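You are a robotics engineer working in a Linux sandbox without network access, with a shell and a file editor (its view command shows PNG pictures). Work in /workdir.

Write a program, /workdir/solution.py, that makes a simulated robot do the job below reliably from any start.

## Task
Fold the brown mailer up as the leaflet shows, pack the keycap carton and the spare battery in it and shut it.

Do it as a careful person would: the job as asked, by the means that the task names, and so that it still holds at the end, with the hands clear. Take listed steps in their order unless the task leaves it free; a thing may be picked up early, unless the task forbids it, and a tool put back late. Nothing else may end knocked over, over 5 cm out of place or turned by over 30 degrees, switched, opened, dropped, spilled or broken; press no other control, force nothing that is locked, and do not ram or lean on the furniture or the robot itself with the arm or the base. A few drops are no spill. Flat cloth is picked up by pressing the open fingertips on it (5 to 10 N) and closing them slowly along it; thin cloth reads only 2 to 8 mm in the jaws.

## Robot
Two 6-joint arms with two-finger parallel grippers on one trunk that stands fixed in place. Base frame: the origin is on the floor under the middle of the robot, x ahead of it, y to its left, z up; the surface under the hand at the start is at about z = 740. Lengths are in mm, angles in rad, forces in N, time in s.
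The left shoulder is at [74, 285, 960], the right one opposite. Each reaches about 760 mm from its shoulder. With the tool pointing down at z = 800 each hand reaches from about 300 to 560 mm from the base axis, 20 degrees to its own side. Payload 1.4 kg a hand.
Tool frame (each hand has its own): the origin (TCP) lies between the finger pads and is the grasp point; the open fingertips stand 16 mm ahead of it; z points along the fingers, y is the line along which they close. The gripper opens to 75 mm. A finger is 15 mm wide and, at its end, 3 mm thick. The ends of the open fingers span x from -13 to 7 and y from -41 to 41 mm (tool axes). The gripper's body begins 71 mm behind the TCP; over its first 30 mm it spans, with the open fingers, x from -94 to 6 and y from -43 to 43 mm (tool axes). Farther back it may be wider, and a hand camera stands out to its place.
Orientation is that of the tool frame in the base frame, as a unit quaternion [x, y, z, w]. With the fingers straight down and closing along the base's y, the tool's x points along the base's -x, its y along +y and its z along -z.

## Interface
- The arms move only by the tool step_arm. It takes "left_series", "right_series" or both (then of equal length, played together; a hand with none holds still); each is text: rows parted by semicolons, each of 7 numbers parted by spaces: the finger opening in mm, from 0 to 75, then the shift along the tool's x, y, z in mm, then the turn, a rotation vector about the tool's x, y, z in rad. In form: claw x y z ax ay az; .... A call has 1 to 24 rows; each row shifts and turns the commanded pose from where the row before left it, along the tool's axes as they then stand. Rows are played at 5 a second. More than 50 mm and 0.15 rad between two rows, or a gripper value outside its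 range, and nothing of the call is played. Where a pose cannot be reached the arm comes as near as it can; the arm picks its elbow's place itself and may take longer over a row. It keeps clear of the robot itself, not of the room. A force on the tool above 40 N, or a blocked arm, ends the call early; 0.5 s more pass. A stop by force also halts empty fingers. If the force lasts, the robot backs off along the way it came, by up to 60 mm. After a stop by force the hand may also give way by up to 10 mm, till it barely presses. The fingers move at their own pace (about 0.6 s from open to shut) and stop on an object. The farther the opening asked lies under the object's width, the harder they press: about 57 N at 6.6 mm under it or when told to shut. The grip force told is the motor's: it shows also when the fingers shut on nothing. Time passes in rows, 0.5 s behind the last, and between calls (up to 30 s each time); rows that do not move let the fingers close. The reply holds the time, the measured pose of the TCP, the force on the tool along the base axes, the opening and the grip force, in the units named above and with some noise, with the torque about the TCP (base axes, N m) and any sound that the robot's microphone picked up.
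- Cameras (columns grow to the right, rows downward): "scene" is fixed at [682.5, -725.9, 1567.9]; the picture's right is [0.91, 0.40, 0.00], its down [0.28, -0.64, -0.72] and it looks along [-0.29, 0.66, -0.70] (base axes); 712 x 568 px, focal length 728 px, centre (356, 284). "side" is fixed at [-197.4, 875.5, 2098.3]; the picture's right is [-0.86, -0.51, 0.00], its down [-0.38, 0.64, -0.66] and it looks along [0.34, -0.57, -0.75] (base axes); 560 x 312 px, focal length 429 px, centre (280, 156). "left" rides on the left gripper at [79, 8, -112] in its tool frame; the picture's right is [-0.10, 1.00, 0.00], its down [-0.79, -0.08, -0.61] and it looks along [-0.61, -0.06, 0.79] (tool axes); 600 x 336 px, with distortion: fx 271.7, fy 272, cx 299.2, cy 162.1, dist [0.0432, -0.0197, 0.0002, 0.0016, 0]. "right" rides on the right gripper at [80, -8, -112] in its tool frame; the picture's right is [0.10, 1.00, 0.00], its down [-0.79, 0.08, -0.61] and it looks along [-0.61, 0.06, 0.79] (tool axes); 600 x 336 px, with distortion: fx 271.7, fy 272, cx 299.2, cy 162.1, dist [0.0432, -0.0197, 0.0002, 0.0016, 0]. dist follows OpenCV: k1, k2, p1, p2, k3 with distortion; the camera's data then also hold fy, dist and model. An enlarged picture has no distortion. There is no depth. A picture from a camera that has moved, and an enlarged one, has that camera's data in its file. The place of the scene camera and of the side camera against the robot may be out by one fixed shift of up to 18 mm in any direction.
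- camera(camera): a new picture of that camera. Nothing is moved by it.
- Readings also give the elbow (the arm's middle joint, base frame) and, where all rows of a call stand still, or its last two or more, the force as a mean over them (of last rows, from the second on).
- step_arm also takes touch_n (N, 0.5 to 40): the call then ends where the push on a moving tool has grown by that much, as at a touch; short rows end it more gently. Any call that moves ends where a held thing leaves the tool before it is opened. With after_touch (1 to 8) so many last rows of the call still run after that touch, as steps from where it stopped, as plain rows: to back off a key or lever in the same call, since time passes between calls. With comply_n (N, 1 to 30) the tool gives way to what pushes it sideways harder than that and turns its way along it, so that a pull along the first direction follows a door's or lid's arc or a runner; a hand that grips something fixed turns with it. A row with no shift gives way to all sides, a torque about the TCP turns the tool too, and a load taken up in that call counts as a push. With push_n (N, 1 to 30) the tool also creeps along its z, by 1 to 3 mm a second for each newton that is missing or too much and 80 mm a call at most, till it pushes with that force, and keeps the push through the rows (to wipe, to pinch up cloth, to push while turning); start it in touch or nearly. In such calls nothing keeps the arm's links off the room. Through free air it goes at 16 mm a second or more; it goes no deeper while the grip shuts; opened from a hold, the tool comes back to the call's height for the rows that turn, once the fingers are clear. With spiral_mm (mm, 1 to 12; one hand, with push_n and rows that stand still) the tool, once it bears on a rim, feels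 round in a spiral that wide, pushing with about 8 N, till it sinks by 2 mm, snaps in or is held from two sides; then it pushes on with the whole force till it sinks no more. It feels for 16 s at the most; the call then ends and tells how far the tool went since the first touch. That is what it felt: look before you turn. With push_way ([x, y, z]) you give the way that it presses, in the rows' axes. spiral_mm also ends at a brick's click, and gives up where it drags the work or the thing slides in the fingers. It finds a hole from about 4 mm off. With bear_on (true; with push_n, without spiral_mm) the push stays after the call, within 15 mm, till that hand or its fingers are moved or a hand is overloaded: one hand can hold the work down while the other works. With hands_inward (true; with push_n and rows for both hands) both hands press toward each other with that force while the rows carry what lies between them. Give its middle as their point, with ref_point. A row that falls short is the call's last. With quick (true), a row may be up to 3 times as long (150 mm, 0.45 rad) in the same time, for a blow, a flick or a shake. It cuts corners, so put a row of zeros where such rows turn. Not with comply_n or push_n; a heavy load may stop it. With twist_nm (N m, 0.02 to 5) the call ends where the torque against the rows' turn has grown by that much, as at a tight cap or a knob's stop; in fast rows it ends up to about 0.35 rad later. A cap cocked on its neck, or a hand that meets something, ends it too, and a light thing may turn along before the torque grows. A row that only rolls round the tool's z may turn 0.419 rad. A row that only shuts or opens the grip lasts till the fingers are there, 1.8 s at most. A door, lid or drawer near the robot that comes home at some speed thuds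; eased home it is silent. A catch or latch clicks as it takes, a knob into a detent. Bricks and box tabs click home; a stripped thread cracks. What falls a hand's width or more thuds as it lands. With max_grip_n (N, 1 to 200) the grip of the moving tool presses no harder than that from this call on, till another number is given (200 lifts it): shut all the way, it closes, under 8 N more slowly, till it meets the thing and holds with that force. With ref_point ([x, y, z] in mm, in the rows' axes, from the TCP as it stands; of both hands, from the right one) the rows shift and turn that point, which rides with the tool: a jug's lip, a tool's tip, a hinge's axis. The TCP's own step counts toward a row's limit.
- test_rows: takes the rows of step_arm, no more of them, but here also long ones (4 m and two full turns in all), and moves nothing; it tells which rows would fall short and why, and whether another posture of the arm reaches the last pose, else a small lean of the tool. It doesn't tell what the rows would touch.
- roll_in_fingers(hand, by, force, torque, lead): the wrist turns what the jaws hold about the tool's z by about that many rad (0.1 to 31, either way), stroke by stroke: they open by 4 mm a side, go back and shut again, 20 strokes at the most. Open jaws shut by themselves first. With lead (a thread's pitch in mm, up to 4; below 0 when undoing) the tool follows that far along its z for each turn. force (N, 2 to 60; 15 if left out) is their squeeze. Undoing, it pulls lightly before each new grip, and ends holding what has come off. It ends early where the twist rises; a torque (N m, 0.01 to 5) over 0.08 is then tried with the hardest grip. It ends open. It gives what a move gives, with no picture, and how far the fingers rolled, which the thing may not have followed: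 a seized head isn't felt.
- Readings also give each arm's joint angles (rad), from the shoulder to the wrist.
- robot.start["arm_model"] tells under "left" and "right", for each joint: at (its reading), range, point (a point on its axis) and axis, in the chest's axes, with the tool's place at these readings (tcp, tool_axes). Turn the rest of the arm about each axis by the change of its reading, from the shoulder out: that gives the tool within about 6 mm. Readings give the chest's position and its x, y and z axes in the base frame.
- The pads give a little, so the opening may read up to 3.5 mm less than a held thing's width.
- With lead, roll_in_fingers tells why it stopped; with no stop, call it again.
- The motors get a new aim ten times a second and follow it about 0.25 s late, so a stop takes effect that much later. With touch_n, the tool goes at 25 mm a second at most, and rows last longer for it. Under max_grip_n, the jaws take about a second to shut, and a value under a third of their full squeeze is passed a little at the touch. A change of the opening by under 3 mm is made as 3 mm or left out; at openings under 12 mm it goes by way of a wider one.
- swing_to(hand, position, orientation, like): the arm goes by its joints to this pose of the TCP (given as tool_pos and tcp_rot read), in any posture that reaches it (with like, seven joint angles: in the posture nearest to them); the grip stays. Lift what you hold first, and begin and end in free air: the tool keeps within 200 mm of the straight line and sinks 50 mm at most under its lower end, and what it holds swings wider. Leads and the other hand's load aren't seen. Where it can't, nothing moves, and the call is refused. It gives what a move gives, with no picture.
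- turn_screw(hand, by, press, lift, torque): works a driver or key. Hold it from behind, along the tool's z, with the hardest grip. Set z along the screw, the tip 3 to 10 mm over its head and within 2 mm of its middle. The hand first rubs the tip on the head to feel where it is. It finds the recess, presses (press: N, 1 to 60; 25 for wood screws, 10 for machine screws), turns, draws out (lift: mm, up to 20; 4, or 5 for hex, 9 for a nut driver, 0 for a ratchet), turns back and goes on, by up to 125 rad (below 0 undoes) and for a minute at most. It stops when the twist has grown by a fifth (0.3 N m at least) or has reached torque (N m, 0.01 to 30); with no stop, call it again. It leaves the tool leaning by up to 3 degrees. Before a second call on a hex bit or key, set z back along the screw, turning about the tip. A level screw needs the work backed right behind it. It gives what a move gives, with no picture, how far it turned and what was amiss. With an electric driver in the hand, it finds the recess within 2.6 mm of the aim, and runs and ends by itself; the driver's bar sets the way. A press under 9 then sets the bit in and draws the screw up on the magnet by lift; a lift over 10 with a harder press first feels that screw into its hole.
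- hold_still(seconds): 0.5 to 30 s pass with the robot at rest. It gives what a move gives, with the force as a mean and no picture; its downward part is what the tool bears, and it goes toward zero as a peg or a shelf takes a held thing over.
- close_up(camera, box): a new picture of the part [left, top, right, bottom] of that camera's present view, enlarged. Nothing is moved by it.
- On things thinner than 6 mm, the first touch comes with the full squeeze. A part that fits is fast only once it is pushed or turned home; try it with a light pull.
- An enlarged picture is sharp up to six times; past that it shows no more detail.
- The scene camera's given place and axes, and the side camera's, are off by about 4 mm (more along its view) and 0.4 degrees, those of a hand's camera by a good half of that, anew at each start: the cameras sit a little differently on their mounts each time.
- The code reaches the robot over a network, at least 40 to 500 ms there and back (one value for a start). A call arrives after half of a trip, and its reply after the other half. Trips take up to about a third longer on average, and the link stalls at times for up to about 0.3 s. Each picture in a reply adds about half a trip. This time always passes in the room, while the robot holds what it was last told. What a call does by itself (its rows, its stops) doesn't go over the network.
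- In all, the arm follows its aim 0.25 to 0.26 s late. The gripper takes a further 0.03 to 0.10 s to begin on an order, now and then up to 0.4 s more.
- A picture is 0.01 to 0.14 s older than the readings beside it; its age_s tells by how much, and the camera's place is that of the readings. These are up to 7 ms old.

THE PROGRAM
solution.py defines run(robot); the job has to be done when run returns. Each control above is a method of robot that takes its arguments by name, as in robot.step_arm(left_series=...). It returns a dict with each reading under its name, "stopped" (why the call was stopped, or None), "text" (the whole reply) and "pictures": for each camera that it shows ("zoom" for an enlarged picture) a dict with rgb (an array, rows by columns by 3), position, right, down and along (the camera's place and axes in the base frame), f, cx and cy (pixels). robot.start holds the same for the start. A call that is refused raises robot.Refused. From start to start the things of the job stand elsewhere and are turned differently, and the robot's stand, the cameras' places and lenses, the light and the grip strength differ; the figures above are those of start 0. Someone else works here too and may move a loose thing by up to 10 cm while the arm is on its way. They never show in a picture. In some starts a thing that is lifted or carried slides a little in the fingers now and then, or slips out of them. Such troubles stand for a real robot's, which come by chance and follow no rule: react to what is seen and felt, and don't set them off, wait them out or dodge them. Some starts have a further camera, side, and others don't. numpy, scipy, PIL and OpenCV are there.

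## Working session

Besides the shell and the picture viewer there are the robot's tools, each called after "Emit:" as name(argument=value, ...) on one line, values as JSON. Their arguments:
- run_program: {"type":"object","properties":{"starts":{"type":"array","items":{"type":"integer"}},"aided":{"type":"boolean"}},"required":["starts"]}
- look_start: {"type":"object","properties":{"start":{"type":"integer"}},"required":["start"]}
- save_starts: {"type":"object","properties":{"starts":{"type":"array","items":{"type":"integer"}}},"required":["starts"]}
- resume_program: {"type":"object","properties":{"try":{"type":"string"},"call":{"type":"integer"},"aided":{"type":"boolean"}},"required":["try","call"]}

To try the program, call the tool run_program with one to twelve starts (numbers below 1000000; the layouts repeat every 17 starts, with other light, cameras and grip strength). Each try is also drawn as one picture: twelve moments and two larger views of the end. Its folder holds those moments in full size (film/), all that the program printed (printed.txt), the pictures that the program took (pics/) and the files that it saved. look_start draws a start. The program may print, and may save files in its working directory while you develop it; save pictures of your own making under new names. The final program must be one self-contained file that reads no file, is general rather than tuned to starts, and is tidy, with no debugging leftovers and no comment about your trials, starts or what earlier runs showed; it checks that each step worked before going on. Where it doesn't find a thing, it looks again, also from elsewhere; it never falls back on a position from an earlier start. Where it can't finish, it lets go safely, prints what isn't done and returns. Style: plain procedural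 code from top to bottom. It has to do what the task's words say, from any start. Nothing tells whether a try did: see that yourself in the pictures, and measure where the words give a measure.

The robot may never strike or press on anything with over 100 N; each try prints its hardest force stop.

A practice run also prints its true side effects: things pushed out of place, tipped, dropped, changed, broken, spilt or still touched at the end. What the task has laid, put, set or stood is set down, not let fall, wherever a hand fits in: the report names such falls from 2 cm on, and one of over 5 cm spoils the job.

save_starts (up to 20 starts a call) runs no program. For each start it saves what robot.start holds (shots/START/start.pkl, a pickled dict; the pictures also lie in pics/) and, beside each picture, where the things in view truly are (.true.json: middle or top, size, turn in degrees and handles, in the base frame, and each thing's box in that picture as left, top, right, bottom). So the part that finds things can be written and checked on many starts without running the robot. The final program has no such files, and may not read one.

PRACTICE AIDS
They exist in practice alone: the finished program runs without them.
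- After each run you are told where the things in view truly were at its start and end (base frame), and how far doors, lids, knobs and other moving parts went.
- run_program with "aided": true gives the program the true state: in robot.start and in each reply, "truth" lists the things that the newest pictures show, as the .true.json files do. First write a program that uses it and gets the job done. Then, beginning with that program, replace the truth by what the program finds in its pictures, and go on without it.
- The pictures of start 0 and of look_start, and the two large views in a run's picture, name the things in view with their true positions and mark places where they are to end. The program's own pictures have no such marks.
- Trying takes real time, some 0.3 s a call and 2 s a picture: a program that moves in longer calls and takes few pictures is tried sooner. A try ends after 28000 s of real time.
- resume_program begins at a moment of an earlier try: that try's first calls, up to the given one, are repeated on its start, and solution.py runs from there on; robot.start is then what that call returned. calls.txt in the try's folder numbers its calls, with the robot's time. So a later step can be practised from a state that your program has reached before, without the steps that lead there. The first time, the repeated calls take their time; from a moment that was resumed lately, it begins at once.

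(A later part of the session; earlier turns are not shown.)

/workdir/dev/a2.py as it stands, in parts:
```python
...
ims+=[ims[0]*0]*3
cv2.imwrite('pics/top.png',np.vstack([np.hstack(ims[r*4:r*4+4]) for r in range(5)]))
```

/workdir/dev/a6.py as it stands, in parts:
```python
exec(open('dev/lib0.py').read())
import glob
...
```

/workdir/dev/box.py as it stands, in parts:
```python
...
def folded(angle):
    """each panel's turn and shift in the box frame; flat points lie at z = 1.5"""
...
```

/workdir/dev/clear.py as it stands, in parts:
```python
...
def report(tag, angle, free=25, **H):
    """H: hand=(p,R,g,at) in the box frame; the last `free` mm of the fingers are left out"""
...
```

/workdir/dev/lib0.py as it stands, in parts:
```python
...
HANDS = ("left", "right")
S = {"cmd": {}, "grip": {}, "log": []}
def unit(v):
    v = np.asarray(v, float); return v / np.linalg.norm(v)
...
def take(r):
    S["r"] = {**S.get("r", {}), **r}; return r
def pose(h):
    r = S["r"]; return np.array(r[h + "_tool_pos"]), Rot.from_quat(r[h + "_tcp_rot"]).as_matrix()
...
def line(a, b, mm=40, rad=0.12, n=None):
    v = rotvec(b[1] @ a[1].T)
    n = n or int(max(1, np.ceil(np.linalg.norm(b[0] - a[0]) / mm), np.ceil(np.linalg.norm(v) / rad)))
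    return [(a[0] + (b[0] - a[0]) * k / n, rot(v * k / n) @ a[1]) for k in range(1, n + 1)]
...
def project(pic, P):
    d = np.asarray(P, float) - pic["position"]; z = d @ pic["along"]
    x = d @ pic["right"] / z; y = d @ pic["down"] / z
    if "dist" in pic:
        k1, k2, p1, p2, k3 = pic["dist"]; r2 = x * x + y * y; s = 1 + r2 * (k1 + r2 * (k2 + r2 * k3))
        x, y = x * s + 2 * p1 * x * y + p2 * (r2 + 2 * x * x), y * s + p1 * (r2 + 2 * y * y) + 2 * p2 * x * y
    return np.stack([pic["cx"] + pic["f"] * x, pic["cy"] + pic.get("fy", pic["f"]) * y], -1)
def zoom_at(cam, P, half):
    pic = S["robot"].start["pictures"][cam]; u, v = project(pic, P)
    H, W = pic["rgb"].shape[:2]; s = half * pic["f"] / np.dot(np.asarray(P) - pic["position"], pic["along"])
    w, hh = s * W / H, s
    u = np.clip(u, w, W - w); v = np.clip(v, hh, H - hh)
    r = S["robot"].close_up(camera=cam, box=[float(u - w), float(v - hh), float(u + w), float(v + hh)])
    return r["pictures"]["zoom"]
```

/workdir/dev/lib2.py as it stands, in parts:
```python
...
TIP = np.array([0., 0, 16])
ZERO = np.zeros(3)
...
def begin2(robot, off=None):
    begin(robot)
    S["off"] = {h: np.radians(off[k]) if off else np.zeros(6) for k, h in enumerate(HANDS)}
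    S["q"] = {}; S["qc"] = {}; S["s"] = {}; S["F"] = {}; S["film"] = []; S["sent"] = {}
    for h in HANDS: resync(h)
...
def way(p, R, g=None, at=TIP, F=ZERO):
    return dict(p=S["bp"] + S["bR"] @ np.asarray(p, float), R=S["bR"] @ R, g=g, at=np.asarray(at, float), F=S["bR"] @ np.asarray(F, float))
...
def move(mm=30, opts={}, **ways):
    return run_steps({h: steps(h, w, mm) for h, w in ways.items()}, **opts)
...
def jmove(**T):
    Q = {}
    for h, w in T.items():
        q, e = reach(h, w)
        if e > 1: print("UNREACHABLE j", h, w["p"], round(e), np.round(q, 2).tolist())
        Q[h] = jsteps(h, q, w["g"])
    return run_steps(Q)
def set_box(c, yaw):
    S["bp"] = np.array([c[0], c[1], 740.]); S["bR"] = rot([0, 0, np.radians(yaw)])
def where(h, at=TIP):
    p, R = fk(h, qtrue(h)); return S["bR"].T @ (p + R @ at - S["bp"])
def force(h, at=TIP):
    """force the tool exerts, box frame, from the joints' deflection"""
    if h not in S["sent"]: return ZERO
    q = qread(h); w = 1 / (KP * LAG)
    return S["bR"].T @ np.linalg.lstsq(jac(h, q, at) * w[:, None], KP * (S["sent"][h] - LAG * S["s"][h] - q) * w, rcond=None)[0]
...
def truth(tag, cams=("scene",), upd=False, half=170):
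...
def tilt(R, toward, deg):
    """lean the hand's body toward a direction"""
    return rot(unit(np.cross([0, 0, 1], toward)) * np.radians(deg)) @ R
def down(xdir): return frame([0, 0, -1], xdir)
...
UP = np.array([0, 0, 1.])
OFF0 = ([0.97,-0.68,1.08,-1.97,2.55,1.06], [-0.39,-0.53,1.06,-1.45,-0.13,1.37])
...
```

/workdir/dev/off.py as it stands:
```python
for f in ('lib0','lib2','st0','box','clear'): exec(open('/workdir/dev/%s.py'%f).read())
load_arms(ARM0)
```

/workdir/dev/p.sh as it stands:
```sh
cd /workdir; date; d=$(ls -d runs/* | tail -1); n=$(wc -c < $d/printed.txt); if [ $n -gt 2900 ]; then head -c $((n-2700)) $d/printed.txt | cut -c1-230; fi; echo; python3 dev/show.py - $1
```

View /workdir/start0/pics/000_scene.png

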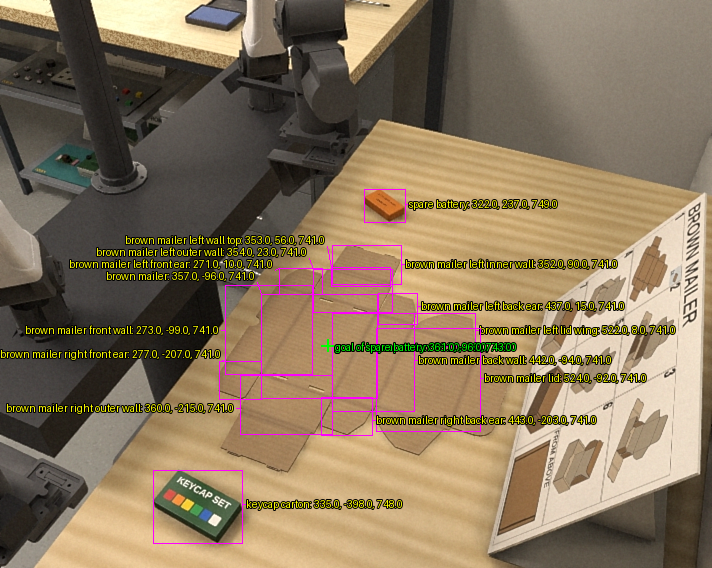

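```bash
cd /workdir && cut -c1-110 runs/021_start0/calls.txt | head -30; ls runs/021_start0 runs/021_start0/pics; cat dev/show.py; cat dev/vis0.py | head -60; python3 - <<'E'
import json
for t in json.load(open('shots/0/pics/000_scene.true.json')) if isinstance(json.load(open('shots/0/pics/000_scene.true.json')),list) else json.load(open('shots/0/pics/000_scene.true.json')).get('things'):
    print({k:v for k,v in t.items() if k!='box'})
E
```

```text
1 3.6 s step_arm
2 5.1 s step_arm
3 7.7 s step_arm
4 10.5 s step_arm
5 13.0 s step_arm
6 15.0 s step_arm
7 15.1 s camera
8 16.8 s step_arm
9 16.9 s camera
10 18.6 s step_arm
11 18.7 s camera
12 20.4 s step_arm
13 20.5 s camera
14 22.0 s step_arm
15 22.1 s camera
16 23.8 s step_arm
17 24.0 s close_up
runs/021_start0:
calls.txt
film
film.pkl
film.png
pics
printed.txt
solution.py

runs/021_start0/pics:
000_left.json
000_left.png
000_right.json
000_right.png
000_scene.json
000_scene.png
000_side.json
000_side.png
009_right.json
009_right.png
012_right.json
012_right.png
014_right.json
014_right.png
016_right.json
016_right.png
019_right.json
019_right.png
021_zoom.json
021_zoom.png
import pickle,cv2,numpy as np,sys,glob
d=sorted(glob.glob('/workdir/runs/*'))[-1] if len(sys.argv)<2 or sys.argv[1]=='-' else glob.glob('/workdir/runs/%03d_*'%int(sys.argv[1]))[0]
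F=pickle.load(open(d+'/film.pkl','rb'))
sel=[F[i] for i in eval(sys.argv[2])] if len(sys.argv)>2 else F
n=len(sel); cols=1 if n==1 else 2 if n<=4 else 3 if n<=9 else 4; W=min(712,1500//cols); H=int(W*.8)
ims=[]
for f in sel:
    im=f[2]['rgb'][:,:,::-1]; s=min(W/im.shape[1],H/im.shape[0]); im=cv2.resize(im,None,fx=s,fy=s,interpolation=cv2.INTER_AREA)
    c=np.zeros((H,W,3),'u1'); c[:im.shape[0],:im.shape[1]]=im[:H,:W]; cv2.putText(c,f[0],(5,20),0,.6,(0,255,0),2); ims.append(c)
while len(ims)%cols: ims.append(ims[0]*0)
cv2.imwrite('/workdir/pics/v.png',np.vstack([np.hstack(ims[i:i+cols]) for i in range(0,len(ims),cols)]))
print(d,len(F))
import cv2
from scipy.ndimage import map_coordinates
HALF = [(0,-103.6),(5.5,-105),(9.3,-109),(10.8,-114.7),(86,-114.7),(86,-112.9),(109.8,-111.4),(135,-97),(135,-60.4),(131.8,-57),(131.8,-55.4),
        (150.3,-55.4),(150.5,-51.6),(215.3,-48.4),(215.3,-38),(218,-36),(218,-21),(215.3,-19),(215.3,19),(218,21),(218,36),(215.3,38),(215.3,48.4),(150.5,51.6),(150.3,55.4),
        (131.8,55.4),(131.8,57),(135,60.4),(135,97),(109.8,111.4),(86,112.9),(86,116),(78,116),(78,118),(86,119.5),(94,123.5),(102,130),(110,138.5),(120,150.5),(129,162.3),(129,195.2),(78.2,213.3),(77.8,220.3),
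        (73,220.3),(73,252),(71.3,261),(66.5,268.5),(59,273.5),(50,275.3),(0,275.3)]
OUT = np.array(HALF + [(-x, y) for x, y in HALF[-2:0:-1]], float)
def outline_samples(step=5):
    P, N = [], []
    for a, b in zip(OUT, np.roll(OUT, -1, 0)):
        L = np.linalg.norm(b - a)
        if L < 6: continue
        n = max(1, int(L / step)); t = (b - a) / L
        for k in range(n): P.append([*(a + (b - a) * (k + .5) / n), 3]); N.append([t[1], -t[0], 0])
    return np.array(P), np.array(N)
def lookup(img, uv):
    sh = uv.shape[:-1]; m = uv.reshape(1, -1, 2).astype("f4")
    if m.shape[1] > 30000: 
        k = (-m.shape[1]) % 1000; m = np.concatenate([m, m[:, :k]], 1).reshape(-1, 1000, 2)
    o = cv2.remap(img, m[..., 0] - .5, m[..., 1] - .5, cv2.INTER_LINEAR, borderMode=cv2.BORDER_REPLICATE)
    return o.reshape(-1, *img.shape[2:])[:int(np.prod(sh))].reshape(*sh, *img.shape[2:])
{'name': 'brown mailer', 'centre': [357.0, -96.0, 741.0], 'size': [176.0, 108.0, 3.0], 'yaw': -88.0, 'tilt': 0, 'foot_top_z': [740.0, 743.0]}
{'name': 'keycap carton', 'centre': [335.0, -398.0, 748.0], 'size': [95.0, 50.0, 17.0], 'yaw': -5.0, 'tilt': 0, 'foot_top_z': [740.0, 757.0]}
{'name': 'brown mailer inside', 'top': [361.0, -96.0, 743.0], 'size': [132.0, 81.0], 'yaw': -88.0}
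{'name': 'spare battery', 'centre': [322.0, 237.0, 749.0], 'size': [70.0, 38.0, 18.0], 'yaw': -27.0, 'tilt': 0, 'foot_top_z': [740.0, 758.0]}
{'name': 'brown mailer left front ear', 'centre': [271.0, 10.0, 741.0], 'handles': [[274.0, 28.0, 741.0]], 'moves': 'turns', 'axis': [1.0, 0.03, 0.0], 'pivot': [269.0, -14.0, 741.0], 'now': -0.0, 'shut_open': [90.0, 0.0]}
{'name': 'brown mailer left outer wall', 'centre': [354.0, 23.0, 741.0], 'moves': 'turns', 'axis': [1.0, 0.03, 0.0], 'pivot': [354.0, -8.0, 741.0], 'now': -0.0, 'shut_open': [90.0, 0.0]}
{'name': 'brown mailer left wall top', 'centre': [353.0, 56.0, 741.0], 'moves': 'turns', 'axis': [1.0, 0.03, 0.0], 'pivot': [353.0, 53.0, 741.0], 'now': 0.0, 'shut_open': [90.0, 0.0]}
{'name': 'brown mailer left inner wall', 'centre': [352.0, 90.0, 741.0], 'handles': [[351.0, 112.0, 741.0]], 'moves': 'turns', 'axis': [1.0, 0.03, 0.0], 'pivot': [353.0, 60.0, 741.0], 'now': 0.0, 'shut_open': [90.0, 0.0]}
{'name': 'brown mailer front wall', 'centre': [273.0, -99.0, 741.0], 'moves': 'turns', 'axis': [-0.03, 1.0, 0.0], 'pivot': [303.0, -98.0, 741.0], 'now': 0.0, 'shut_open': [90.0, 0.0]}
{'name': 'brown mailer left back ear', 'centre': [437.0, 15.0, 741.0], 'handles': [[433.0, 33.0, 741.0]], 'moves': 'turns', 'axis': [1.0, 0.03, 0.0], 'pivot': [440.0, -9.0, 741.0], 'now': 0.0, 'shut_open': [90.0, 0.0]}
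{'name': 'brown mailer back wall', 'centre': [442.0, -94.0, 741.0], 'moves': 'turns', 'axis': [0.03, -1.0, 0.0], 'pivot': [411.0, -95.0, 741.0], 'now': -0.0, 'shut_open': [90.0, 0.0]}
{'name': 'brown mailer right front ear', 'centre': [277.0, -207.0, 741.0], 'handles': [[281.0, -225.0, 741.0]], 'moves': 'turns', 'axis': [-1.0, -0.03, 0.0], 'pivot': [274.0, -184.0, 741.0], 'now': -0.0, 'shut_open': [90.0, 0.0]}
{'name': 'brown mailer left lid wing', 'centre': [522.0, 8.0, 741.0], 'handles': [[532.0, 30.0, 741.0]], 'moves': 'turns', 'axis': [1.0, 0.03, 0.0], 'pivot': [521.0, -15.0, 741.0], 'now': 0.0, 'shut_open': [90.0, 0.0]}
{'name': 'brown mailer right outer wall', 'centre': [360.0, -215.0, 741.0], 'moves': 'turns', 'axis': [-1.0, -0.03, 0.0], 'pivot': [359.0, -185.0, 741.0], 'now': -0.0, 'shut_open': [90.0, 0.0]}
{'name': 'brown mailer lid', 'centre': [524.0, -92.0, 741.0], 'moves': 'turns', 'axis': [0.03, -1.0, 0.0], 'pivot': [472.0, -93.0, 741.0], 'now': -0.0, 'shut_open': [90.0, 0.0]}
{'name': 'brown mailer right back ear', 'centre': [443.0, -203.0, 741.0], 'handles': [[440.0, -221.0, 741.0]], 'moves': 'turns', 'axis': [-1.0, -0.03, 0.0], 'pivot': [445.0, -179.0, 741.0], 'now': 0.0, 'shut_open': [90.0, 0.0]}
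```

```bash
cd /workdir && python3 - <<'E'
import pickle,numpy as np,cv2
exec(open('dev/lib0.py').read())
ims=[]
for s in range(17):
    st=pickle.load(open(f'shots/{s}/start.pkl','rb')); pic=st['pictures']['scene']
    xs,ys=np.meshgrid(np.arange(800,50,-3.),np.arange(700,-700,-3.),indexing='ij')
    P=np.stack([xs,ys,xs*0+740],-1); uv=project({k:(np.array(v) if k!='rgb' and not isinstance(v,str) else v) for k,v in pic.items()},P).astype('f4')
    o=cv2.remap(pic['rgb'][:,:,::-1].copy(),uv[...,0]-.5,uv[...,1]-.5,cv2.INTER_LINEAR)
    for x in (200,400,600): cv2.line(o,(0,int((800-x)/3)),(8,int((800-x)/3)),(0,0,255),1); cv2.circle(o,(233,int((800-x)/3)),2,(0,0,255),-1)
    cv2.putText(o,str(s),(5,20),0,.7,(0,255,0),2); ims.append(o)
ims.append(ims[0]*0)
cv2.imwrite('pics/top.png',np.vstack([np.hstack(ims[i:i+3]) for i in range(0,18,3)]))
E
```

```text
(no output)
```

View /workdir/pics/top.png

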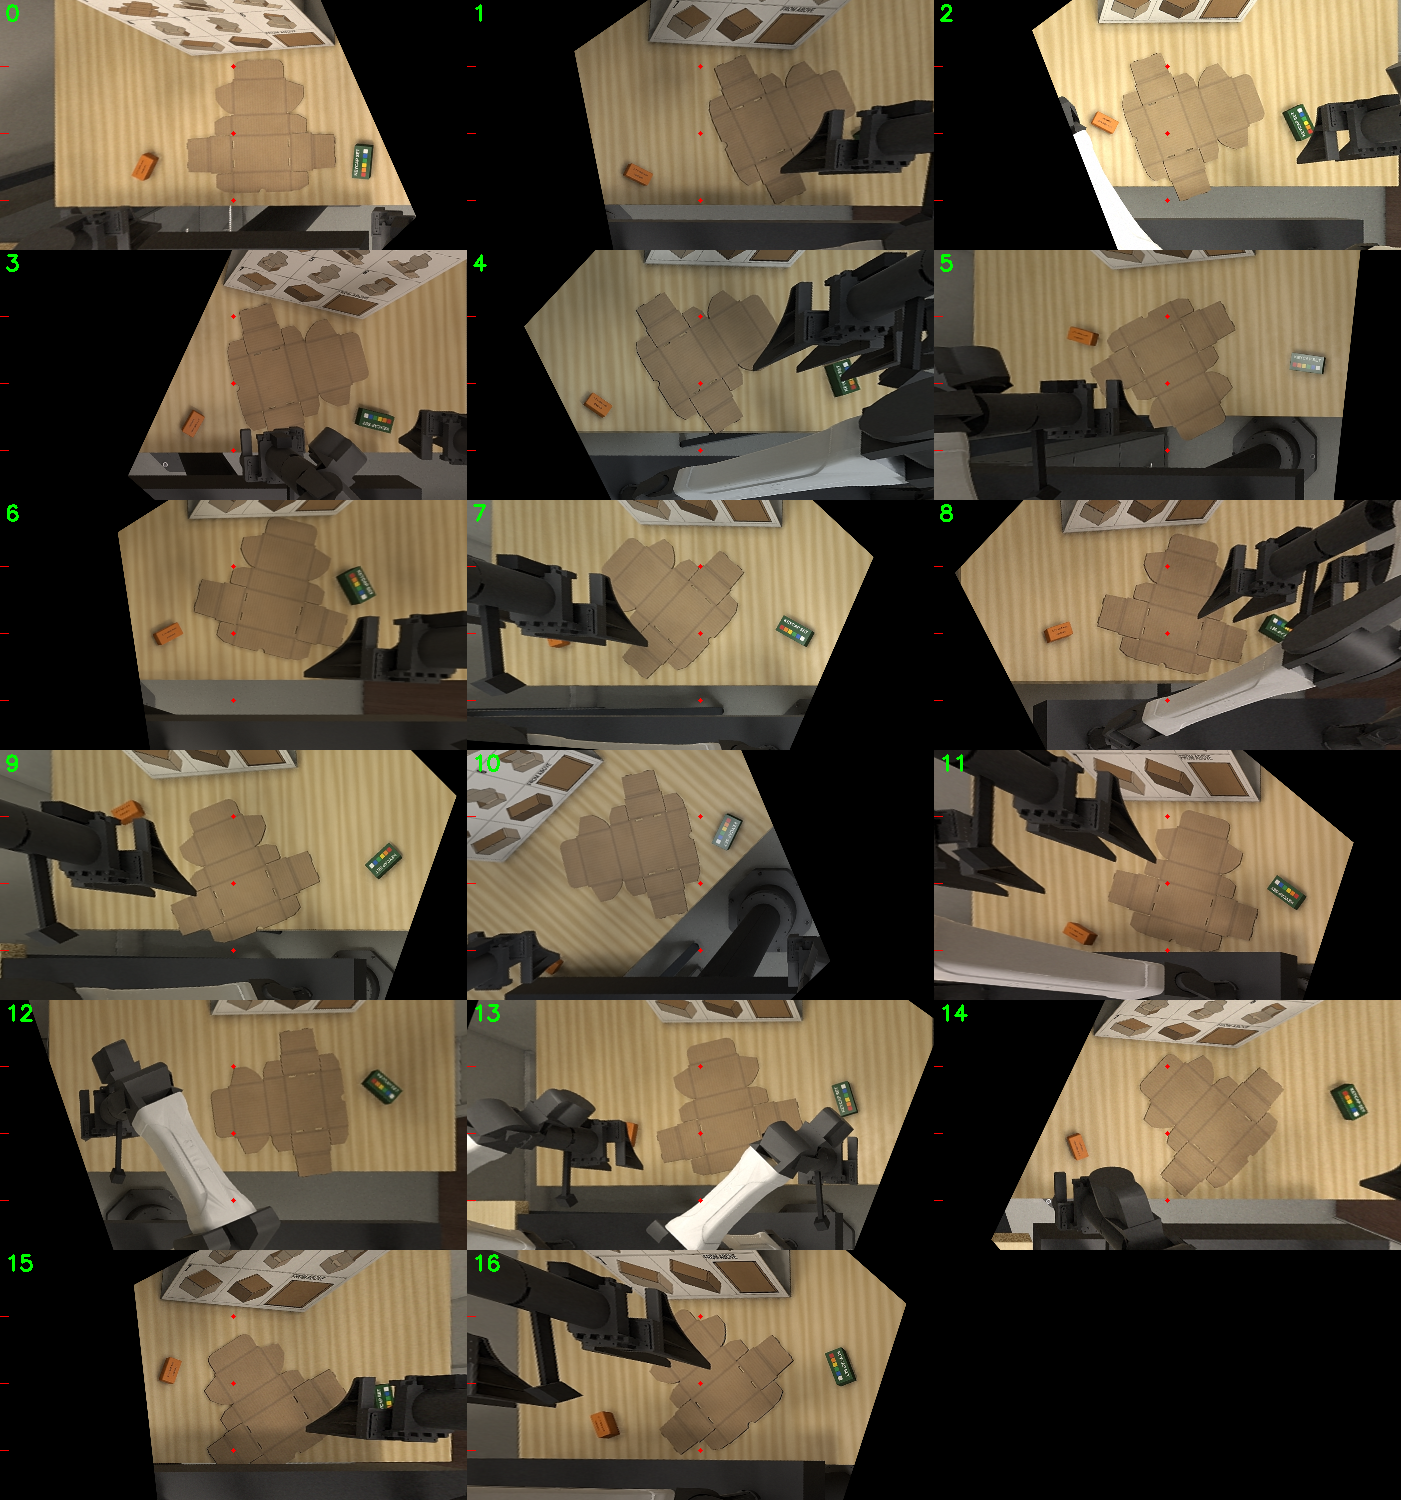

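```bash
cd /workdir && cat > dev/lib3.py <<'E'
class Counted:
    def __init__(s, r): s.r = r; s.start = r.start; s.Refused = r.Refused
    def __getattr__(s, n):
        f = getattr(s.r, n)
        def g(*a, **k):
            o = f(*a, **k); S["calls"] = S.get("calls", 0) + 1; return o
        return g
def save(name):
    print("CHECKPOINT", name, "call", S["calls"])
    pickle.dump({k: v for k, v in S.items() if k not in ("robot", "film")}, open("/workdir/dev/ck_%s.pkl" % name, "wb"))
def load(robot, name):
    S.update(pickle.load(open("/workdir/dev/ck_%s.pkl" % name, "rb"))); S["robot"] = Counted(robot); S["film"] = []
    print("resumed", name, [np.linalg.norm(np.array(robot.start[h + "_tool_pos"]) - pose(h)[0]).round(1) for h in HANDS]); take(robot.start)
def lean(R, x, y):
    """lean the hand's body so that its axis stands x degrees toward +X and y toward +Y"""
    v = np.array([np.tan(np.radians(x)), np.tan(np.radians(y)), 0])
    return tilt(R, v, np.degrees(np.arctan(np.linalg.norm(v)))) if v.any() else R
def face(R, toward, off):
    """the point at the fingertips' level that lies off mm from the middle along the closing line, toward a direction"""
    return TIP + [0, np.sign(R[:, 1] @ toward) * off, 0]
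def cs(a): return np.cos(np.radians(a)), np.sin(np.radians(a))
E
sed -i "s/'lib0','lib2','st0'/'lib0','lib2','lib3','st0'/" dev/off.py
cat > dev/t1.py <<'E'
exec(open('/workdir/dev/off.py').read())
set_box([358.5, -97.5], -88.6)
n=np.array([.335,.942,0]); e=np.array([.942,-.335,0])
RL=lean(down([-1,0,0]),-15,-35); L=([10,-15,3],RL,0,TIP)
R=tilt(tilt(down(e),e,20),n,3)
for a in (0,20,40):
    c,s=cs(a); report('p1 %d'%a,{'back':a},left=L,right=([92,54+154*c,154*s-3],R,50,face(R,n,25)))
R=lean(down([1,0,0]),35,18)
for a,d,X,r in ((20,0,92,154),(45,10,92,154),(70,20,92,140),(90,25,92,135),(100,20,80,100),(105,10,65,55),(120,5,60,50),(135,5,60,50)):
    T=folded({'back':a,'lid':d}); k='lid' if r>61 else 'back'; p=T[k][0]@[X,54+r,-1]+T[k][1]
    report('p2 %d %s'%(a,p),{'back':a,'lid':d},left=L,right=(p,R,0,face(R,[0,-1,0],2.5)))
E
python3 dev/t1.py
```

```text
p1 0 | l e0 lim1.08 q3=1.62 z47  xmin167 | r e0 lim0.70 q3=1.10 z76  xmin491 | gap 170
p1 20 | l e0 lim1.08 q3=1.62 z47  xmin167 | r e0 lim0.60 q3=1.12 z128  xmin482 | gap 157
p1 40 | l e0 lim1.08 q3=1.62 z47  xmin167 | r e0 lim0.55 q3=1.24 z175 tuck:14 xmin455 | gap 139
p2 20 [ 92.  199.6  51.8] | l e0 lim1.08 q3=1.62 z47  xmin167 | r e44 lim0.00 q3=0.06 z89  xmin545 | gap 225
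p2 45 [ 92.  152.5 119.4] | l e0 lim1.08 q3=1.62 z47  xmin167 | r e85 lim0.00 q3=0.03 z157 tuck:6 xmin498 | gap 187
p2 70 [ 92.   77.4 137.8] | l e0 lim1.08 q3=1.62 z47  xmin167 | r e0 lim0.08 q3=1.17 z175 tuck:8 wingR:13 xmin422 | gap 114
p2 90 [ 92.   25.  130.6] | l e0 lim1.08 q3=1.62 z47  xmin167 | r e0 lim0.25 q3=1.55 z168 wingR:13 xmin370 | gap 62
p2 100 [80.  26.1 96.6] | l e0 lim1.08 q3=1.62 z47  xmin167 | r e0 lim0.39 q3=1.61 z134 wingR:13 xmin371 | gap 62
p2 105 [65.  42.2 55.3] | l e0 lim1.08 q3=1.62 z47  xmin167 | r e0 lim0.50 q3=1.57 z92 wingR:10 lid:13 xmin387 | gap 71
p2 120 [60.  31.2 46.1] | l e0 lim1.08 q3=1.62 z47 lid:10 wingR:10 tuck:10 xmin167 | r e0 lim0.57 q3=1.65 z83 wingR:14 back:14 lid:14 xmin375 | gap 56
p2 135 [60.  20.4 38.6] | l e0 lim1.08 q3=1.62 z47 lid:-1 tuck:-1 wingR:1 wingL:2 xmin167 | r e0 lim0.61 q3=1.72 z76  xmin365 | gap 44
```

```bash
cd /workdir && cat > dev/e11.py <<'E'
def run(robot):
    begin2(Counted(robot), OFF0); set_box([358.5, -97.5], -88.6)
    n = np.array([.335, .942, 0]); e = np.array([.942, -.335, 0])
    RL = lean(down([-1, 0, 0]), -15, -35); PL = np.array([10, -15, 2.])
    R = tilt(tilt(down(e), e, 20), n, 3); at = face(R, n, 25); E = np.array([92, 208.4, 0])
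    T = lambda d, z, f=0, fz=0: way(E + n * d + UP * z, R, 50, at, -n * f + UP * fz)
    def A(a, X, r, fr, ft, R, at, g, dz=0):
        c, s = cs(a); return way([X, 54 + r * c, r * s + dz], R, g, at, [0, -fr * c - ft * s, ft * c - fr * s])
    jmove(left=way(PL + 60 * UP, RL, 0), right=T(5, 30))
    move(left=[way(PL + 12 * UP, RL), dict(way(PL, RL), mm=5), way(PL, RL, F=[0, 0, -15])])
    move(right=[T(5, 6), dict(T(5, -1), mm=4), dict(T(-1, -1), mm=4), dict(T(-2, -1, 6), n=3), dict(T(-2, -1, 6, -7), n=3)])
    print("push", where("right", at), force("right", at))
    move(right=[dict(T(-2, -1, 6, 0), n=3), dict(T(-3, 10, 6, 1.5), n=5)], mm=2)
    truth("lift", ("right",))
    for a in (10, 25, 45):
        move(right=[A(a, 91, 151, 5, 1.5 + a / 45, R, at, 50, -2)], mm=4); truth("p1 %d" % a, ("right",))
    move(right=[A(a, 91, 153, 2, 1, R, at, 50, -2) for a in (35, 25)] + [A(15, 94, 160, 0, 0, R, at, 50), A(15, 100, 185, 0, 0, R, at, 50), A(30, 130, 200, 0, 0, R, at, 50)], mm=8)
    truth("rest", ("right", "scene"))
    save("back1")
E
cat > dev/b.sh <<'E'
cd /workdir; cat dev/lib0.py dev/lib2.py dev/lib3.py dev/st0.py dev/$1.py > solution.py; python3 -c "import ast;ast.parse(open('solution.py').read())"
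E
sh dev/b.sh e11
```

```text
(no output)
```

Emit:
run_program(starts=[0], aided=true)

```text
start 0: the program ran to its end; ended at 25 s after 14 calls; force stops 0; side effects: spares box is still touched; picture: runs/022_start0/film.png
truly, at the start (base frame, mm): brown mailer middle [357.0, -96.0, 741.0], turned -88.0 degrees; keycap carton middle [335.0, -398.0, 748.0], turned -5.0 degrees; brown mailer inside top [361.0, -96.0, 743.0], turned -88.0 degrees; spare battery middle [322.0, 237.0, 749.0], turned -27.0 degrees; brown mailer left front ear middle [271.0, 10.0, 741.0], turned to -0.0 degrees (shut 90.0, open 0.0); brown mailer left outer wall middle [354.0, 23.0, 741.0], turned to -0.0 degrees (shut 90.0, open 0.0); brown mailer left wall top middle [353.0, 56.0, 741.0], turned to 0.0 degrees (shut 90.0, open 0.0); brown mailer left inner wall middle [352.0, 90.0, 741.0], turned to 0.0 degrees (shut 90.0, open 0.0); brown mailer front wall middle [273.0, -99.0, 741.0], turned to 0.0 degrees (shut 90.0, open 0.0); brown mailer left back ear middle [437.0, 15.0, 741.0], turned to 0.0 degrees (shut 90.0, open 0.0); brown mailer back wall middle [442.0, -94.0, 741.0], turned to -0.0 degrees (shut 90.0, open 0.0); brown mailer right front ear middle [277.0, -207.0, 741.0], turned to -0.0 degrees (shut 90.0, open 0.0); brown mailer left lid wing middle [522.0, 8.0, 741.0], turned to 0.0 degrees (shut 90.0, open 0.0); brown mailer right outer wall middle [360.0, -215.0, 741.0], turned to -0.0 degrees (shut 90.0, open 0.0); brown mailer lid middle [524.0, -92.0, 741.0], turned to -0.0 degrees (shut 90.0, open 0.0); brown mailer right back ear middle [443.0, -203.0, 741.0], turned to 0.0 degrees (shut 90.0, open 0.0)
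truly, at the end (base frame, mm): brown mailer middle [357.0, -97.0, 741.0], turned -89.0 degrees; keycap carton middle [335.0, -398.0, 748.0], turned -5.0 degrees; brown mailer inside top [361.0, -97.0, 743.0], turned -89.0 degrees; spare battery middle [322.0, 237.0, 749.0], turned -27.0 degrees; brown mailer front wall middle [272.0, -99.0, 741.0], turned to 0.0 degrees (shut 90.0, open 0.0); brown mailer right lid wing middle [525.0, -194.0, 756.0], turned to 0.5 degrees (shut 90.0, open 0.0); brown mailer back wall middle [441.0, -96.0, 746.0], turned to 8.3 degrees (shut 90.0, open 0.0); brown mailer right outer wall middle [359.0, -216.0, 741.0], turned to 0.0 degrees (shut 90.0, open 0.0); brown mailer right front ear middle [275.0, -207.0, 742.0], turned to 0.0 degrees (shut 90.0, open 0.0); brown mailer left outer wall middle [355.0, 22.0, 741.0], turned to 0.0 degrees (shut 90.0, open 0.0); brown mailer left front ear middle [272.0, 10.0, 742.0], turned to 0.0 degrees (shut 90.0, open 0.0); brown mailer right back ear middle [441.0, -205.0, 746.0], turned to 0.0 degrees (shut 90.0, open 0.0); brown mailer right wall top middle [359.0, -250.0, 742.0], turned to -0.0 degrees (shut 90.0, open 0.0); brown mailer left back ear middle [438.0, 13.0, 746.0], turned to 0.0 degrees (shut 90.0, open 0.0); brown mailer tuck flap middle [602.0, -93.0, 765.0], turned to 0.0 degrees (shut 90.0, open 0.0); brown mailer left wall top middle [354.0, 56.0, 742.0], turned to -0.0 degrees (shut 90.0, open 0.0)
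truly, parts that move: brown mailer left front ear turns from 90 (shut) to 0 (open) degrees: -0 at the start, -0 to -0 on the way, 0 at the end; brown mailer left outer wall turns from 90 (shut) to 0 (open) degrees: -0 at the start, -0 to -0 on the way, 0 at the end; brown mailer left wall top turns from 90 (shut) to 0 (open) degrees: 0 at the start, 0 to 0 on the way, -0 at the end; brown mailer left inner wall turns from 90 (shut) to 0 (open) degrees: 0 at the start, 0 to 0 on the way, 0 at the end; brown mailer front wall turns from 90 (shut) to 0 (open) degrees: 0 at the start, 0 to 0 on the way, 0 at the end; brown mailer left back ear turns from 90 (shut) to 0 (open) degrees: 0 at the start, 0 to 0 on the way, 0 at the end; brown mailer back wall turns from 90 (shut) to 0 (open) degrees: -0 at the start, -0 to 34.5 on the way, 8.3 at the end; brown mailer right front ear turns from 90 (shut) to 0 (open) degrees: -0 at the start, -0 to -0 on the way, 0 at the end
push [ 88.1 205.5   0. ] [-1.5 -5.7 -7.1]
[lift t=11] box [-0.5 -0.5  1. ] yaw -88 tilt 0 BW=3 L=2 RLW=2 | L [  8.3 -17.7   4.8] [  0.5   1.2 -17.2] R [ 79.8 183.3  15.7] [-1.7 -5.4  0.3]
[p1 10 t=13] box [-0.5 -1.5  1. ] yaw -88 tilt 0 BW=6 L=4 RLW=2 | L [  8.3 -17.8   4.8] [  0.4   1.1 -17. ] R [ 82.3 181.2  25.6] [ 0.4 -5.8  1.4]
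[p1 25 t=16] box [-0.5 -1.5  1. ] yaw -89 tilt 0 BW=14 L=12 RLW=6 | L [  8.3 -18.1   4.7] [  0.5   1.2 -17.3] R [ 83.6 168.8  61.4] [ 0.4 -6.6  1.1]
[p1 45 t=19] box [-0.5 -1.5  1. ] yaw -89 tilt 0 BW=34 L=14 RLW=8 | L [  8.1 -18.1   4.7] [  0.5   1.2 -17.3] R [ 84.5 137.4 106.7] [-0.4 -6.  -1.3]
[rest t=25] box [-0.5 -1.5  1. ] yaw -89 tilt 0 BW=8 | L [  8.  -17.9   4.7] [  0.5   1.2 -17.4] R [122.5 202.4  99.4] [-0.3  0.7 -0.1]
CHECKPOINT back1 call 14
```

```bash
cd /workdir && sh dev/p.sh "[0,1,2,3,4,5]"; python3 -c "
import pickle
for f in pickle.load(open('runs/022_start0/film.pkl','rb')): print(f[0],f[4]['right'][2])"
```

```text
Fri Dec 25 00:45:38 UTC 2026

/workdir/runs/022_start0 6
lift 50.4
p1 10 50.4
p1 25 50.4
p1 45 50.4
rest 50.0
rest 50.0
```

View /workdir/pics/v.png

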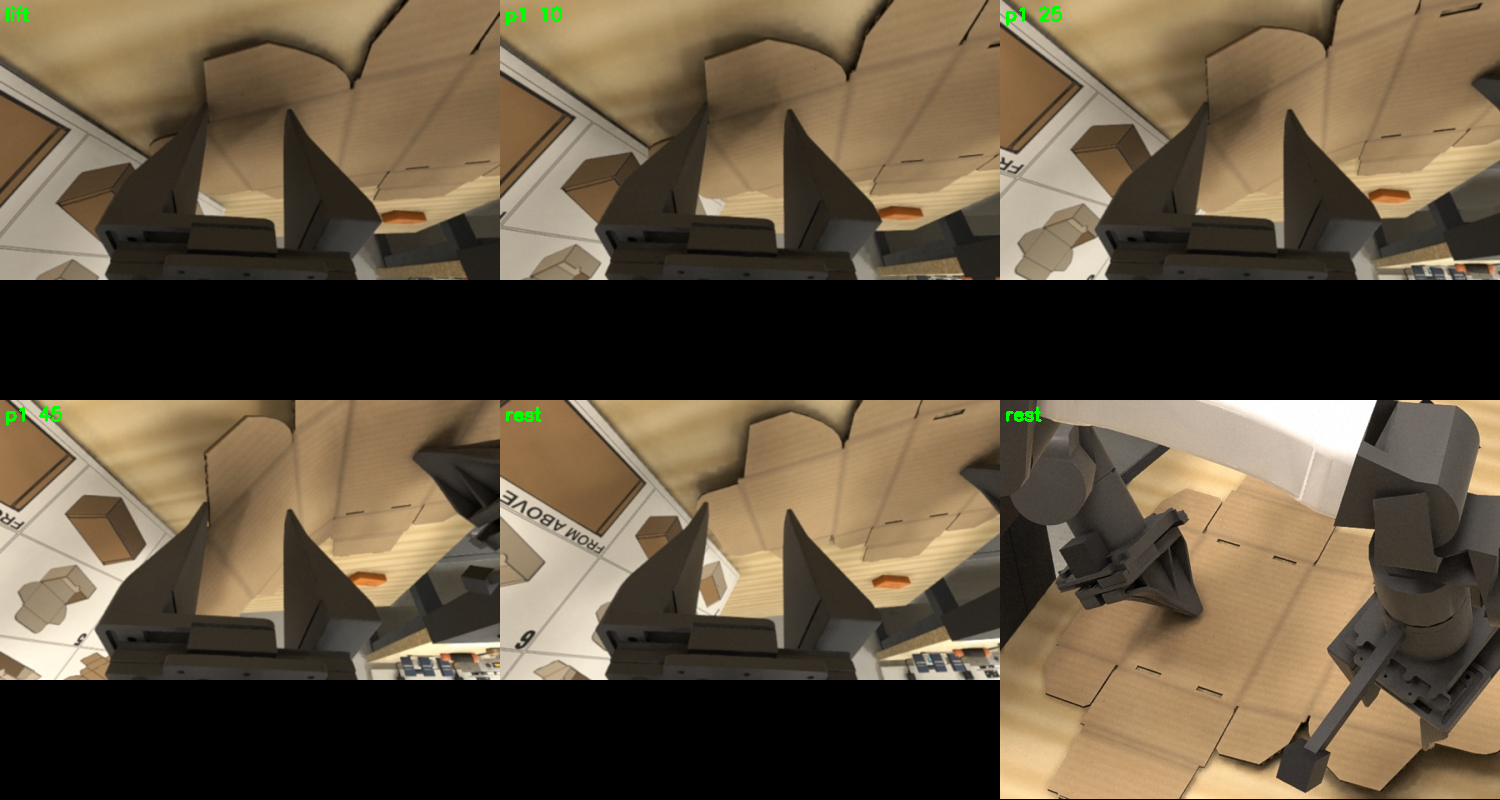

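```bash
cd /workdir && cat > dev/e12.py <<'E'
def run(robot):
    load(robot, "back1")
    n = np.array([.335, .942, 0]); e = np.array([.942, -.335, 0])
    RL = lean(down([-1, 0, 0]), -15, -35); PL = np.array([10, -15, 2.])
    R0 = tilt(down(e), e, 35); R1 = lean(down([1, 0, 0]), 35, 0); R2 = lean(down([1, 0, 0]), 35, 15)
    def A(a, X, r, fr, ft, R, dz=0, dy=0):
        c, s = cs(a); return way([X, 54 + r * c + dy, r * s + dz], R, 0, face(R, [0, -1, 0], 2.5), [0, -fr * c - ft * s, ft * c - fr * s])
    move(right=[A(8, 105, 175, 0, 0, R0, 30), A(8, 105, 170, 0, 0, R0, -16), A(8, 85, 160, 0, 0, R0, -16), A(8, 83, 158, 4, 0, R0, -16)], mm=10)
    truth("hook", ("right",))
    move(right=[A(25, 83, 156, 4, 1.5, R0, -16)], mm=5); truth("25", ("right",))
    move(right=[A(45, 83, 154, 3, 2, R0, -16), A(60, 83, 152, 2, 2.5, R0, -16)], mm=8); truth("60", ("right",))
    move(right=[A(75, 83, 135, 1, 2.5, R1), A(90, 83, 130, 1, 3, R2)], mm=8); truth("90", ("right",))
    move(right=[A(105, 80, 120, 1, 3.5, R2)], mm=8); truth("105", ("right", "scene"))
    move(right=[A(105, 70, 85, 2, 5, R2)], mm=8); truth("105 r85", ("right",))
    move(right=[A(105, 62, 50, 3, 8, R2)], mm=8); truth("105 r50", ("right", "scene"))
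    save("back2")
E
sh dev/b.sh e12
```

```text
(no output)
```

Emit:
resume_program(try="022_start0", call=14, aided=true)

```text
start 0: the program ran to its end; ended at 44 s after 16 calls; force stops 0; side effects: spares box is still touched; spares box lid is still touched; spares box flap is still touched; picture: runs/023_start0/film.png
truly, at the start (base frame, mm): brown mailer middle [357.0, -96.0, 741.0], turned -88.0 degrees; keycap carton middle [335.0, -398.0, 748.0], turned -5.0 degrees; brown mailer inside top [361.0, -96.0, 743.0], turned -88.0 degrees; spare battery middle [322.0, 237.0, 749.0], turned -27.0 degrees; brown mailer left front ear middle [271.0, 10.0, 741.0], turned to -0.0 degrees (shut 90.0, open 0.0); brown mailer left outer wall middle [354.0, 23.0, 741.0], turned to -0.0 degrees (shut 90.0, open 0.0); brown mailer left wall top middle [353.0, 56.0, 741.0], turned to 0.0 degrees (shut 90.0, open 0.0); brown mailer left inner wall middle [352.0, 90.0, 741.0], turned to 0.0 degrees (shut 90.0, open 0.0); brown mailer front wall middle [273.0, -99.0, 741.0], turned to 0.0 degrees (shut 90.0, open 0.0); brown mailer left back ear middle [437.0, 15.0, 741.0], turned to 0.0 degrees (shut 90.0, open 0.0); brown mailer back wall middle [442.0, -94.0, 741.0], turned to -0.0 degrees (shut 90.0, open 0.0); brown mailer right front ear middle [277.0, -207.0, 741.0], turned to -0.0 degrees (shut 90.0, open 0.0); brown mailer left lid wing middle [522.0, 8.0, 741.0], turned to 0.0 degrees (shut 90.0, open 0.0); brown mailer right outer wall middle [360.0, -215.0, 741.0], turned to -0.0 degrees (shut 90.0, open 0.0); brown mailer lid middle [524.0, -92.0, 741.0], turned to -0.0 degrees (shut 90.0, open 0.0); brown mailer right back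 ear middle [443.0, -203.0, 741.0], turned to 0.0 degrees (shut 90.0, open 0.0)
truly, at the end (base frame, mm): brown mailer middle [357.0, -97.0, 741.0], turned -89.0 degrees; keycap carton middle [335.0, -398.0, 748.0], turned -5.0 degrees; brown mailer inside top [361.0, -97.0, 743.0], turned -89.0 degrees; spare battery middle [322.0, 237.0, 749.0], turned -27.0 degrees; brown mailer right lid wing middle [338.0, -197.0, 827.0], turned to 1.5 degrees (shut 90.0, open 0.0); brown mailer right back ear middle [392.0, -205.0, 763.0], turned to -3.2 degrees (shut 90.0, open 0.0); brown mailer back wall middle [388.0, -97.0, 763.0], turned to 136.1 degrees (shut 90.0, open 0.0); brown mailer front wall middle [272.0, -99.0, 742.0], turned to 0.0 degrees (shut 90.0, open 0.0); brown mailer lid middle [337.0, -97.0, 827.0], turned to -11.5 degrees (shut 90.0, open 0.0); brown mailer right outer wall middle [358.0, -216.0, 741.0], turned to 0.0 degrees (shut 90.0, open 0.0); brown mailer right wall top middle [359.0, -250.0, 742.0], turned to -0.0 degrees (shut 90.0, open 0.0); brown mailer right front ear middle [275.0, -207.0, 742.0], turned to 0.0 degrees (shut 90.0, open 0.0); brown mailer right inner wall middle [360.0, -283.0, 742.0], turned to -0.0 degrees (shut 90.0, open 0.0); brown mailer left lid wing middle [335.0, 2.0, 827.0], turned to 0.0 degrees (shut 90.0, open 0.0); brown mailer left outer wall middle [355.0, 22.0, 741.0], turned to 0.0 degrees (shut 90.0, open 0.0); brown mailer left back ear middle [389.0, 12.0, 763.0], turned to -3.2 degrees (shut 90.0, open 0.0)
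truly, parts that move: brown mailer left front ear turns from 90 (shut) to 0 (open) degrees: -0 at the start, -0 to -0 on the way, 0 at the end; brown mailer left outer wall turns from 90 (shut) to 0 (open) degrees: -0 at the start, -0 to -0 on the way, 0 at the end; brown mailer left wall top turns from 90 (shut) to 0 (open) degrees: 0 at the start, 0 to 0 on the way, -0 at the end; brown mailer left inner wall turns from 90 (shut) to 0 (open) degrees: 0 at the start, 0 to 0 on the way, 0 at the end; brown mailer front wall turns from 90 (shut) to 0 (open) degrees: 0 at the start, 0 to 0 on the way, 0 at the end; brown mailer left back ear turns from 90 (shut) to 0 (open) degrees: 0 at the start, -3.2 to 0 on the way, -3.2 at the end; brown mailer back wall turns from 90 (shut) to 0 (open) degrees: -0 at the start, -0 to 136.1 on the way, 136.1 at the end; brown mailer right front ear turns from 90 (shut) to 0 (open) degrees: -0 at the start, -0 to -0 on the way, 0 at the end
resumed back1 [np.float64(0.2), np.float64(0.2)]
[hook t=29] box [-0.5 -1.5  1. ] yaw -89 tilt 0 BW=8 L=-2 | L [  7.9 -18.    4.7] [  0.5   1.2 -17.4] R [ 88.9 211.6   2.9] [-0.7 -3.7 -0.9]
[25 t=32] box [-0.5 -1.5  1. ] yaw -89 tilt 0 BW=22 L=4 RLW=7 | L [  7.8 -18.    4.8] [  0.5   1.2 -17.4] R [ 89.3 197.5  50.7] [-1.  -3.8 -1.8]
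[60 t=35] box [-0.5 -1.5  1. ] yaw -89 tilt 0 BW=54 L=11 RLW=11 | L [  7.8 -18.    4.8] [  0.6   1.3 -17.6] R [ 89.2 133.  116.4] [-1.2 -3.  -1.1]
[90 t=38] box [-0.5 -1.5  1. ] yaw -89 tilt 0 BW=90 L=6 RLW=4 TF=-1 | L [  7.8 -17.9   4.7] [  0.6   1.3 -17.5] R [ 83.5  46.6 128.7] [-0.  -1.5  0.1]
[105 t=40] box [-0.5 -1.5  1. ] yaw -89 tilt 0 BW=110 L=6 RLW=3 | L [  7.8 -17.9   4.7] [  0.6   1.3 -17.5] R [ 81.8   9.2 111.9] [ 0.1 -0.8  0.2]
[105 r85 t=42] box [-0.5 -1.5  1. ] yaw -89 tilt 0 BW=124 L=3 RLW=2 TF=-1 | L [  7.7 -17.8   4.7] [  0.5   1.2 -17.5] R [75.5  2.8 77.2] [-0.1 -0.5 -0.3]
[105 r50 t=44] box [-0.5 -1.5  1. ] yaw -89 tilt 0 BW=136 LBE=-3 L=-12 RBE=-3 RLW=2 | L [  7.4 -17.5   4.8] [  0.6   1.3 -18. ] R [70.3  7.3 49.1] [-1.4 -3.6 -5.3]
CHECKPOINT back2 call 30
```

```bash
cd /workdir && cat > dev/t1.py <<'E'
exec(open('/workdir/dev/off.py').read())
set_box([400, -20], -90)
u=np.array([0,-1.,0])
RL=lean(down([-1,0,0]),-35,-12); L=([-10,20,3],RL,0,TIP)
R=lean(down([1,0,0]),30,-5)
for a in (0,45,70,95):
    c,s=cs(a); report('p1 %d'%a,{'back':88,'front':a},left=L,right=([58,-54-61*c,max(0,61*s-a/6)],R,44,face(R,u,22)))
R=lean(down([1,0,0]),35,-12)
for a in (50,90,120,150,178):
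    c,s=cs(a); report('p2 %d'%a,{'back':88,'front':a},left=L,right=([62,-54-48*c,48*s+3],R,0,TIP))
report('drag',{'back':88},left=([-170,0,3],lean(down([-.7,-.7,0]),-10,-10),0,TIP),right=([170,0,3],lean(down([.7,-.7,0]),10,-10),0,TIP))
E
python3 dev/t1.py
```

```text
p1 0 | l e0 lim1.16 q3=1.89 z46 lid:8 wingL:11 xmin338 | r e0 lim0.64 q3=2.41 z58  xmin251 | gap 13
p1 45 | l e0 lim1.16 q3=1.89 z46 lid:8 wingL:11 xmin338 | r e0 lim0.74 q3=2.31 z94 front:12 fearR:15 xmin269 | gap 13
p1 70 | l e0 lim1.16 q3=1.89 z46 lid:8 wingL:11 xmin338 | r e0 lim0.84 q3=2.22 z104 front:8 fearR:11 xmin291 | gap 16
p1 95 | l e0 lim1.16 q3=1.89 z46 lid:8 front:10 wingL:11 xmin338 | r e0 lim0.95 q3=2.11 z103 front:4 fearR:8 xmin318 | gap 15
p2 50 | l e0 lim1.16 q3=1.89 z46 lid:8 wingL:11 xmin338 | r e0 lim0.55 q3=2.51 z83 front:10 fearR:11 xmin234 | gap 43
p2 90 | l e0 lim1.16 q3=1.89 z46 lid:8 wingL:11 xmin338 | r e0 lim0.68 q3=2.38 z94 front:8 fearR:10 xmin265 | gap 28
p2 120 | l e0 lim1.16 q3=1.89 z46 front:6 lid:8 wingL:11 xmin338 | r e0 lim0.76 q3=2.29 z88 front:11 fearR:12 xmin289 | gap 23
p2 150 | l e0 lim1.16 q3=1.89 z46 front:0 lid:8 wingL:11 xmin338 | r e0 lim0.82 q3=2.23 z70  xmin306 | gap 17
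p2 178 | l e0 lim1.16 q3=1.89 z46 lid:8 wingL:11 xmin338 | r e0 lim0.84 q3=2.22 z48  xmin313 | gap 9
drag | l e0 lim1.09 q3=1.96 z86 wingL:1 xmin296 | r e0 lim1.02 q3=2.03 z86 wingR:1 xmin296 | gap 180
```

```bash
cd /workdir && cat > dev/e13.py <<'E'
def drag(c, yaw, pts=([-170, 0, 2], [170, 0, 2]), f=5):
    Rs = [lean(down([-.7, -.7, 0]), -12, -12), lean(down([.7, -.7, 0]), 12, -12)]
    W = lambda dz, F=(ZERO, ZERO): [way(np.array(p) + dz * UP, R, 0, F=Fk) for p, R, Fk in zip(pts, Rs, F)]
    a = W(50); jmove(left=a[0], right=a[1])
    P = [W(10), [dict(w, mm=5) for w in W(0)], W(0, (-f * UP, -f * UP))]
    c0 = S["bp"][:2].copy(); y0 = np.degrees(np.arctan2(S["bR"][1, 0], S["bR"][0, 0])); N = 8
    for k in range(1, N + 1):
        set_box(c0 + (np.array(c) - c0) * k / N, y0 + (yaw - y0) * k / N); w = W(0)
        for i in (0, 1): w[i]["F"] = unit(w[i]["p"] - P[-1][i]["p"]) * .4 * (f + .5) - f * UP; w[i]["mm"] = 15
        P.append(w)
    P += [W(0, (-f * UP, -f * UP)), W(0), W(50)]
    move(left=[p[0] for p in P], right=[p[1] for p in P])
def run(robot):
    load(robot, "back2")
    RL = lean(down([-1, 0, 0]), -15, -35); PL = np.array([10, -15, 2.])
    R2 = lean(down([1, 0, 0]), 35, 10)
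    def A(a, X, r, fr, ft, R, dz=0, dy=0):
        c, s = cs(a); return way([X, 54 + r * c + dy, r * s + dz], R, 0, face(R, [0, -1, 0], 2.5), [0, -fr * c - ft * s, ft * c - fr * s])
    move(right=[A(130, 62, 62, 3, 3.5, R2)])
    move(left=[way(PL, RL), way([0, -40, 8], RL), way([-200, -90, 50], lean(down([-1, -.3, 0]), -25, -10))])
    truth("free", ("right",))
    move(right=[A(150, 62, 58, 2, 4, R2), A(165, 62, 55, 1, 4, R2, 3), A(180, 62, 52, 0, 6, R2, 6)], mm=6); truth("180", ("right", "scene"))
    robot.hold_still(seconds=3); S["calls"] += 1
    move(right=[A(165, 62, 55, 1, 3, R2, 3), A(140, 62, 55, 2, 2, R2, 3), A(115, 62, 55, 2, 1, R2, 2), A(100, 62, 55, 0, 0, R2, 0, 8), A(90, 110, 60, 0, 0, R2, 0, 25), A(90, 190, 80, 0, 0, R2, 0, 25)], mm=8)
    truth("rest", ("right", "scene"), upd=True)
    drag([400, -40], -90)
    truth("dragged", ("scene",), upd=True)
    save("back3")
E
sh dev/b.sh e13
```

```text
(no output)
```

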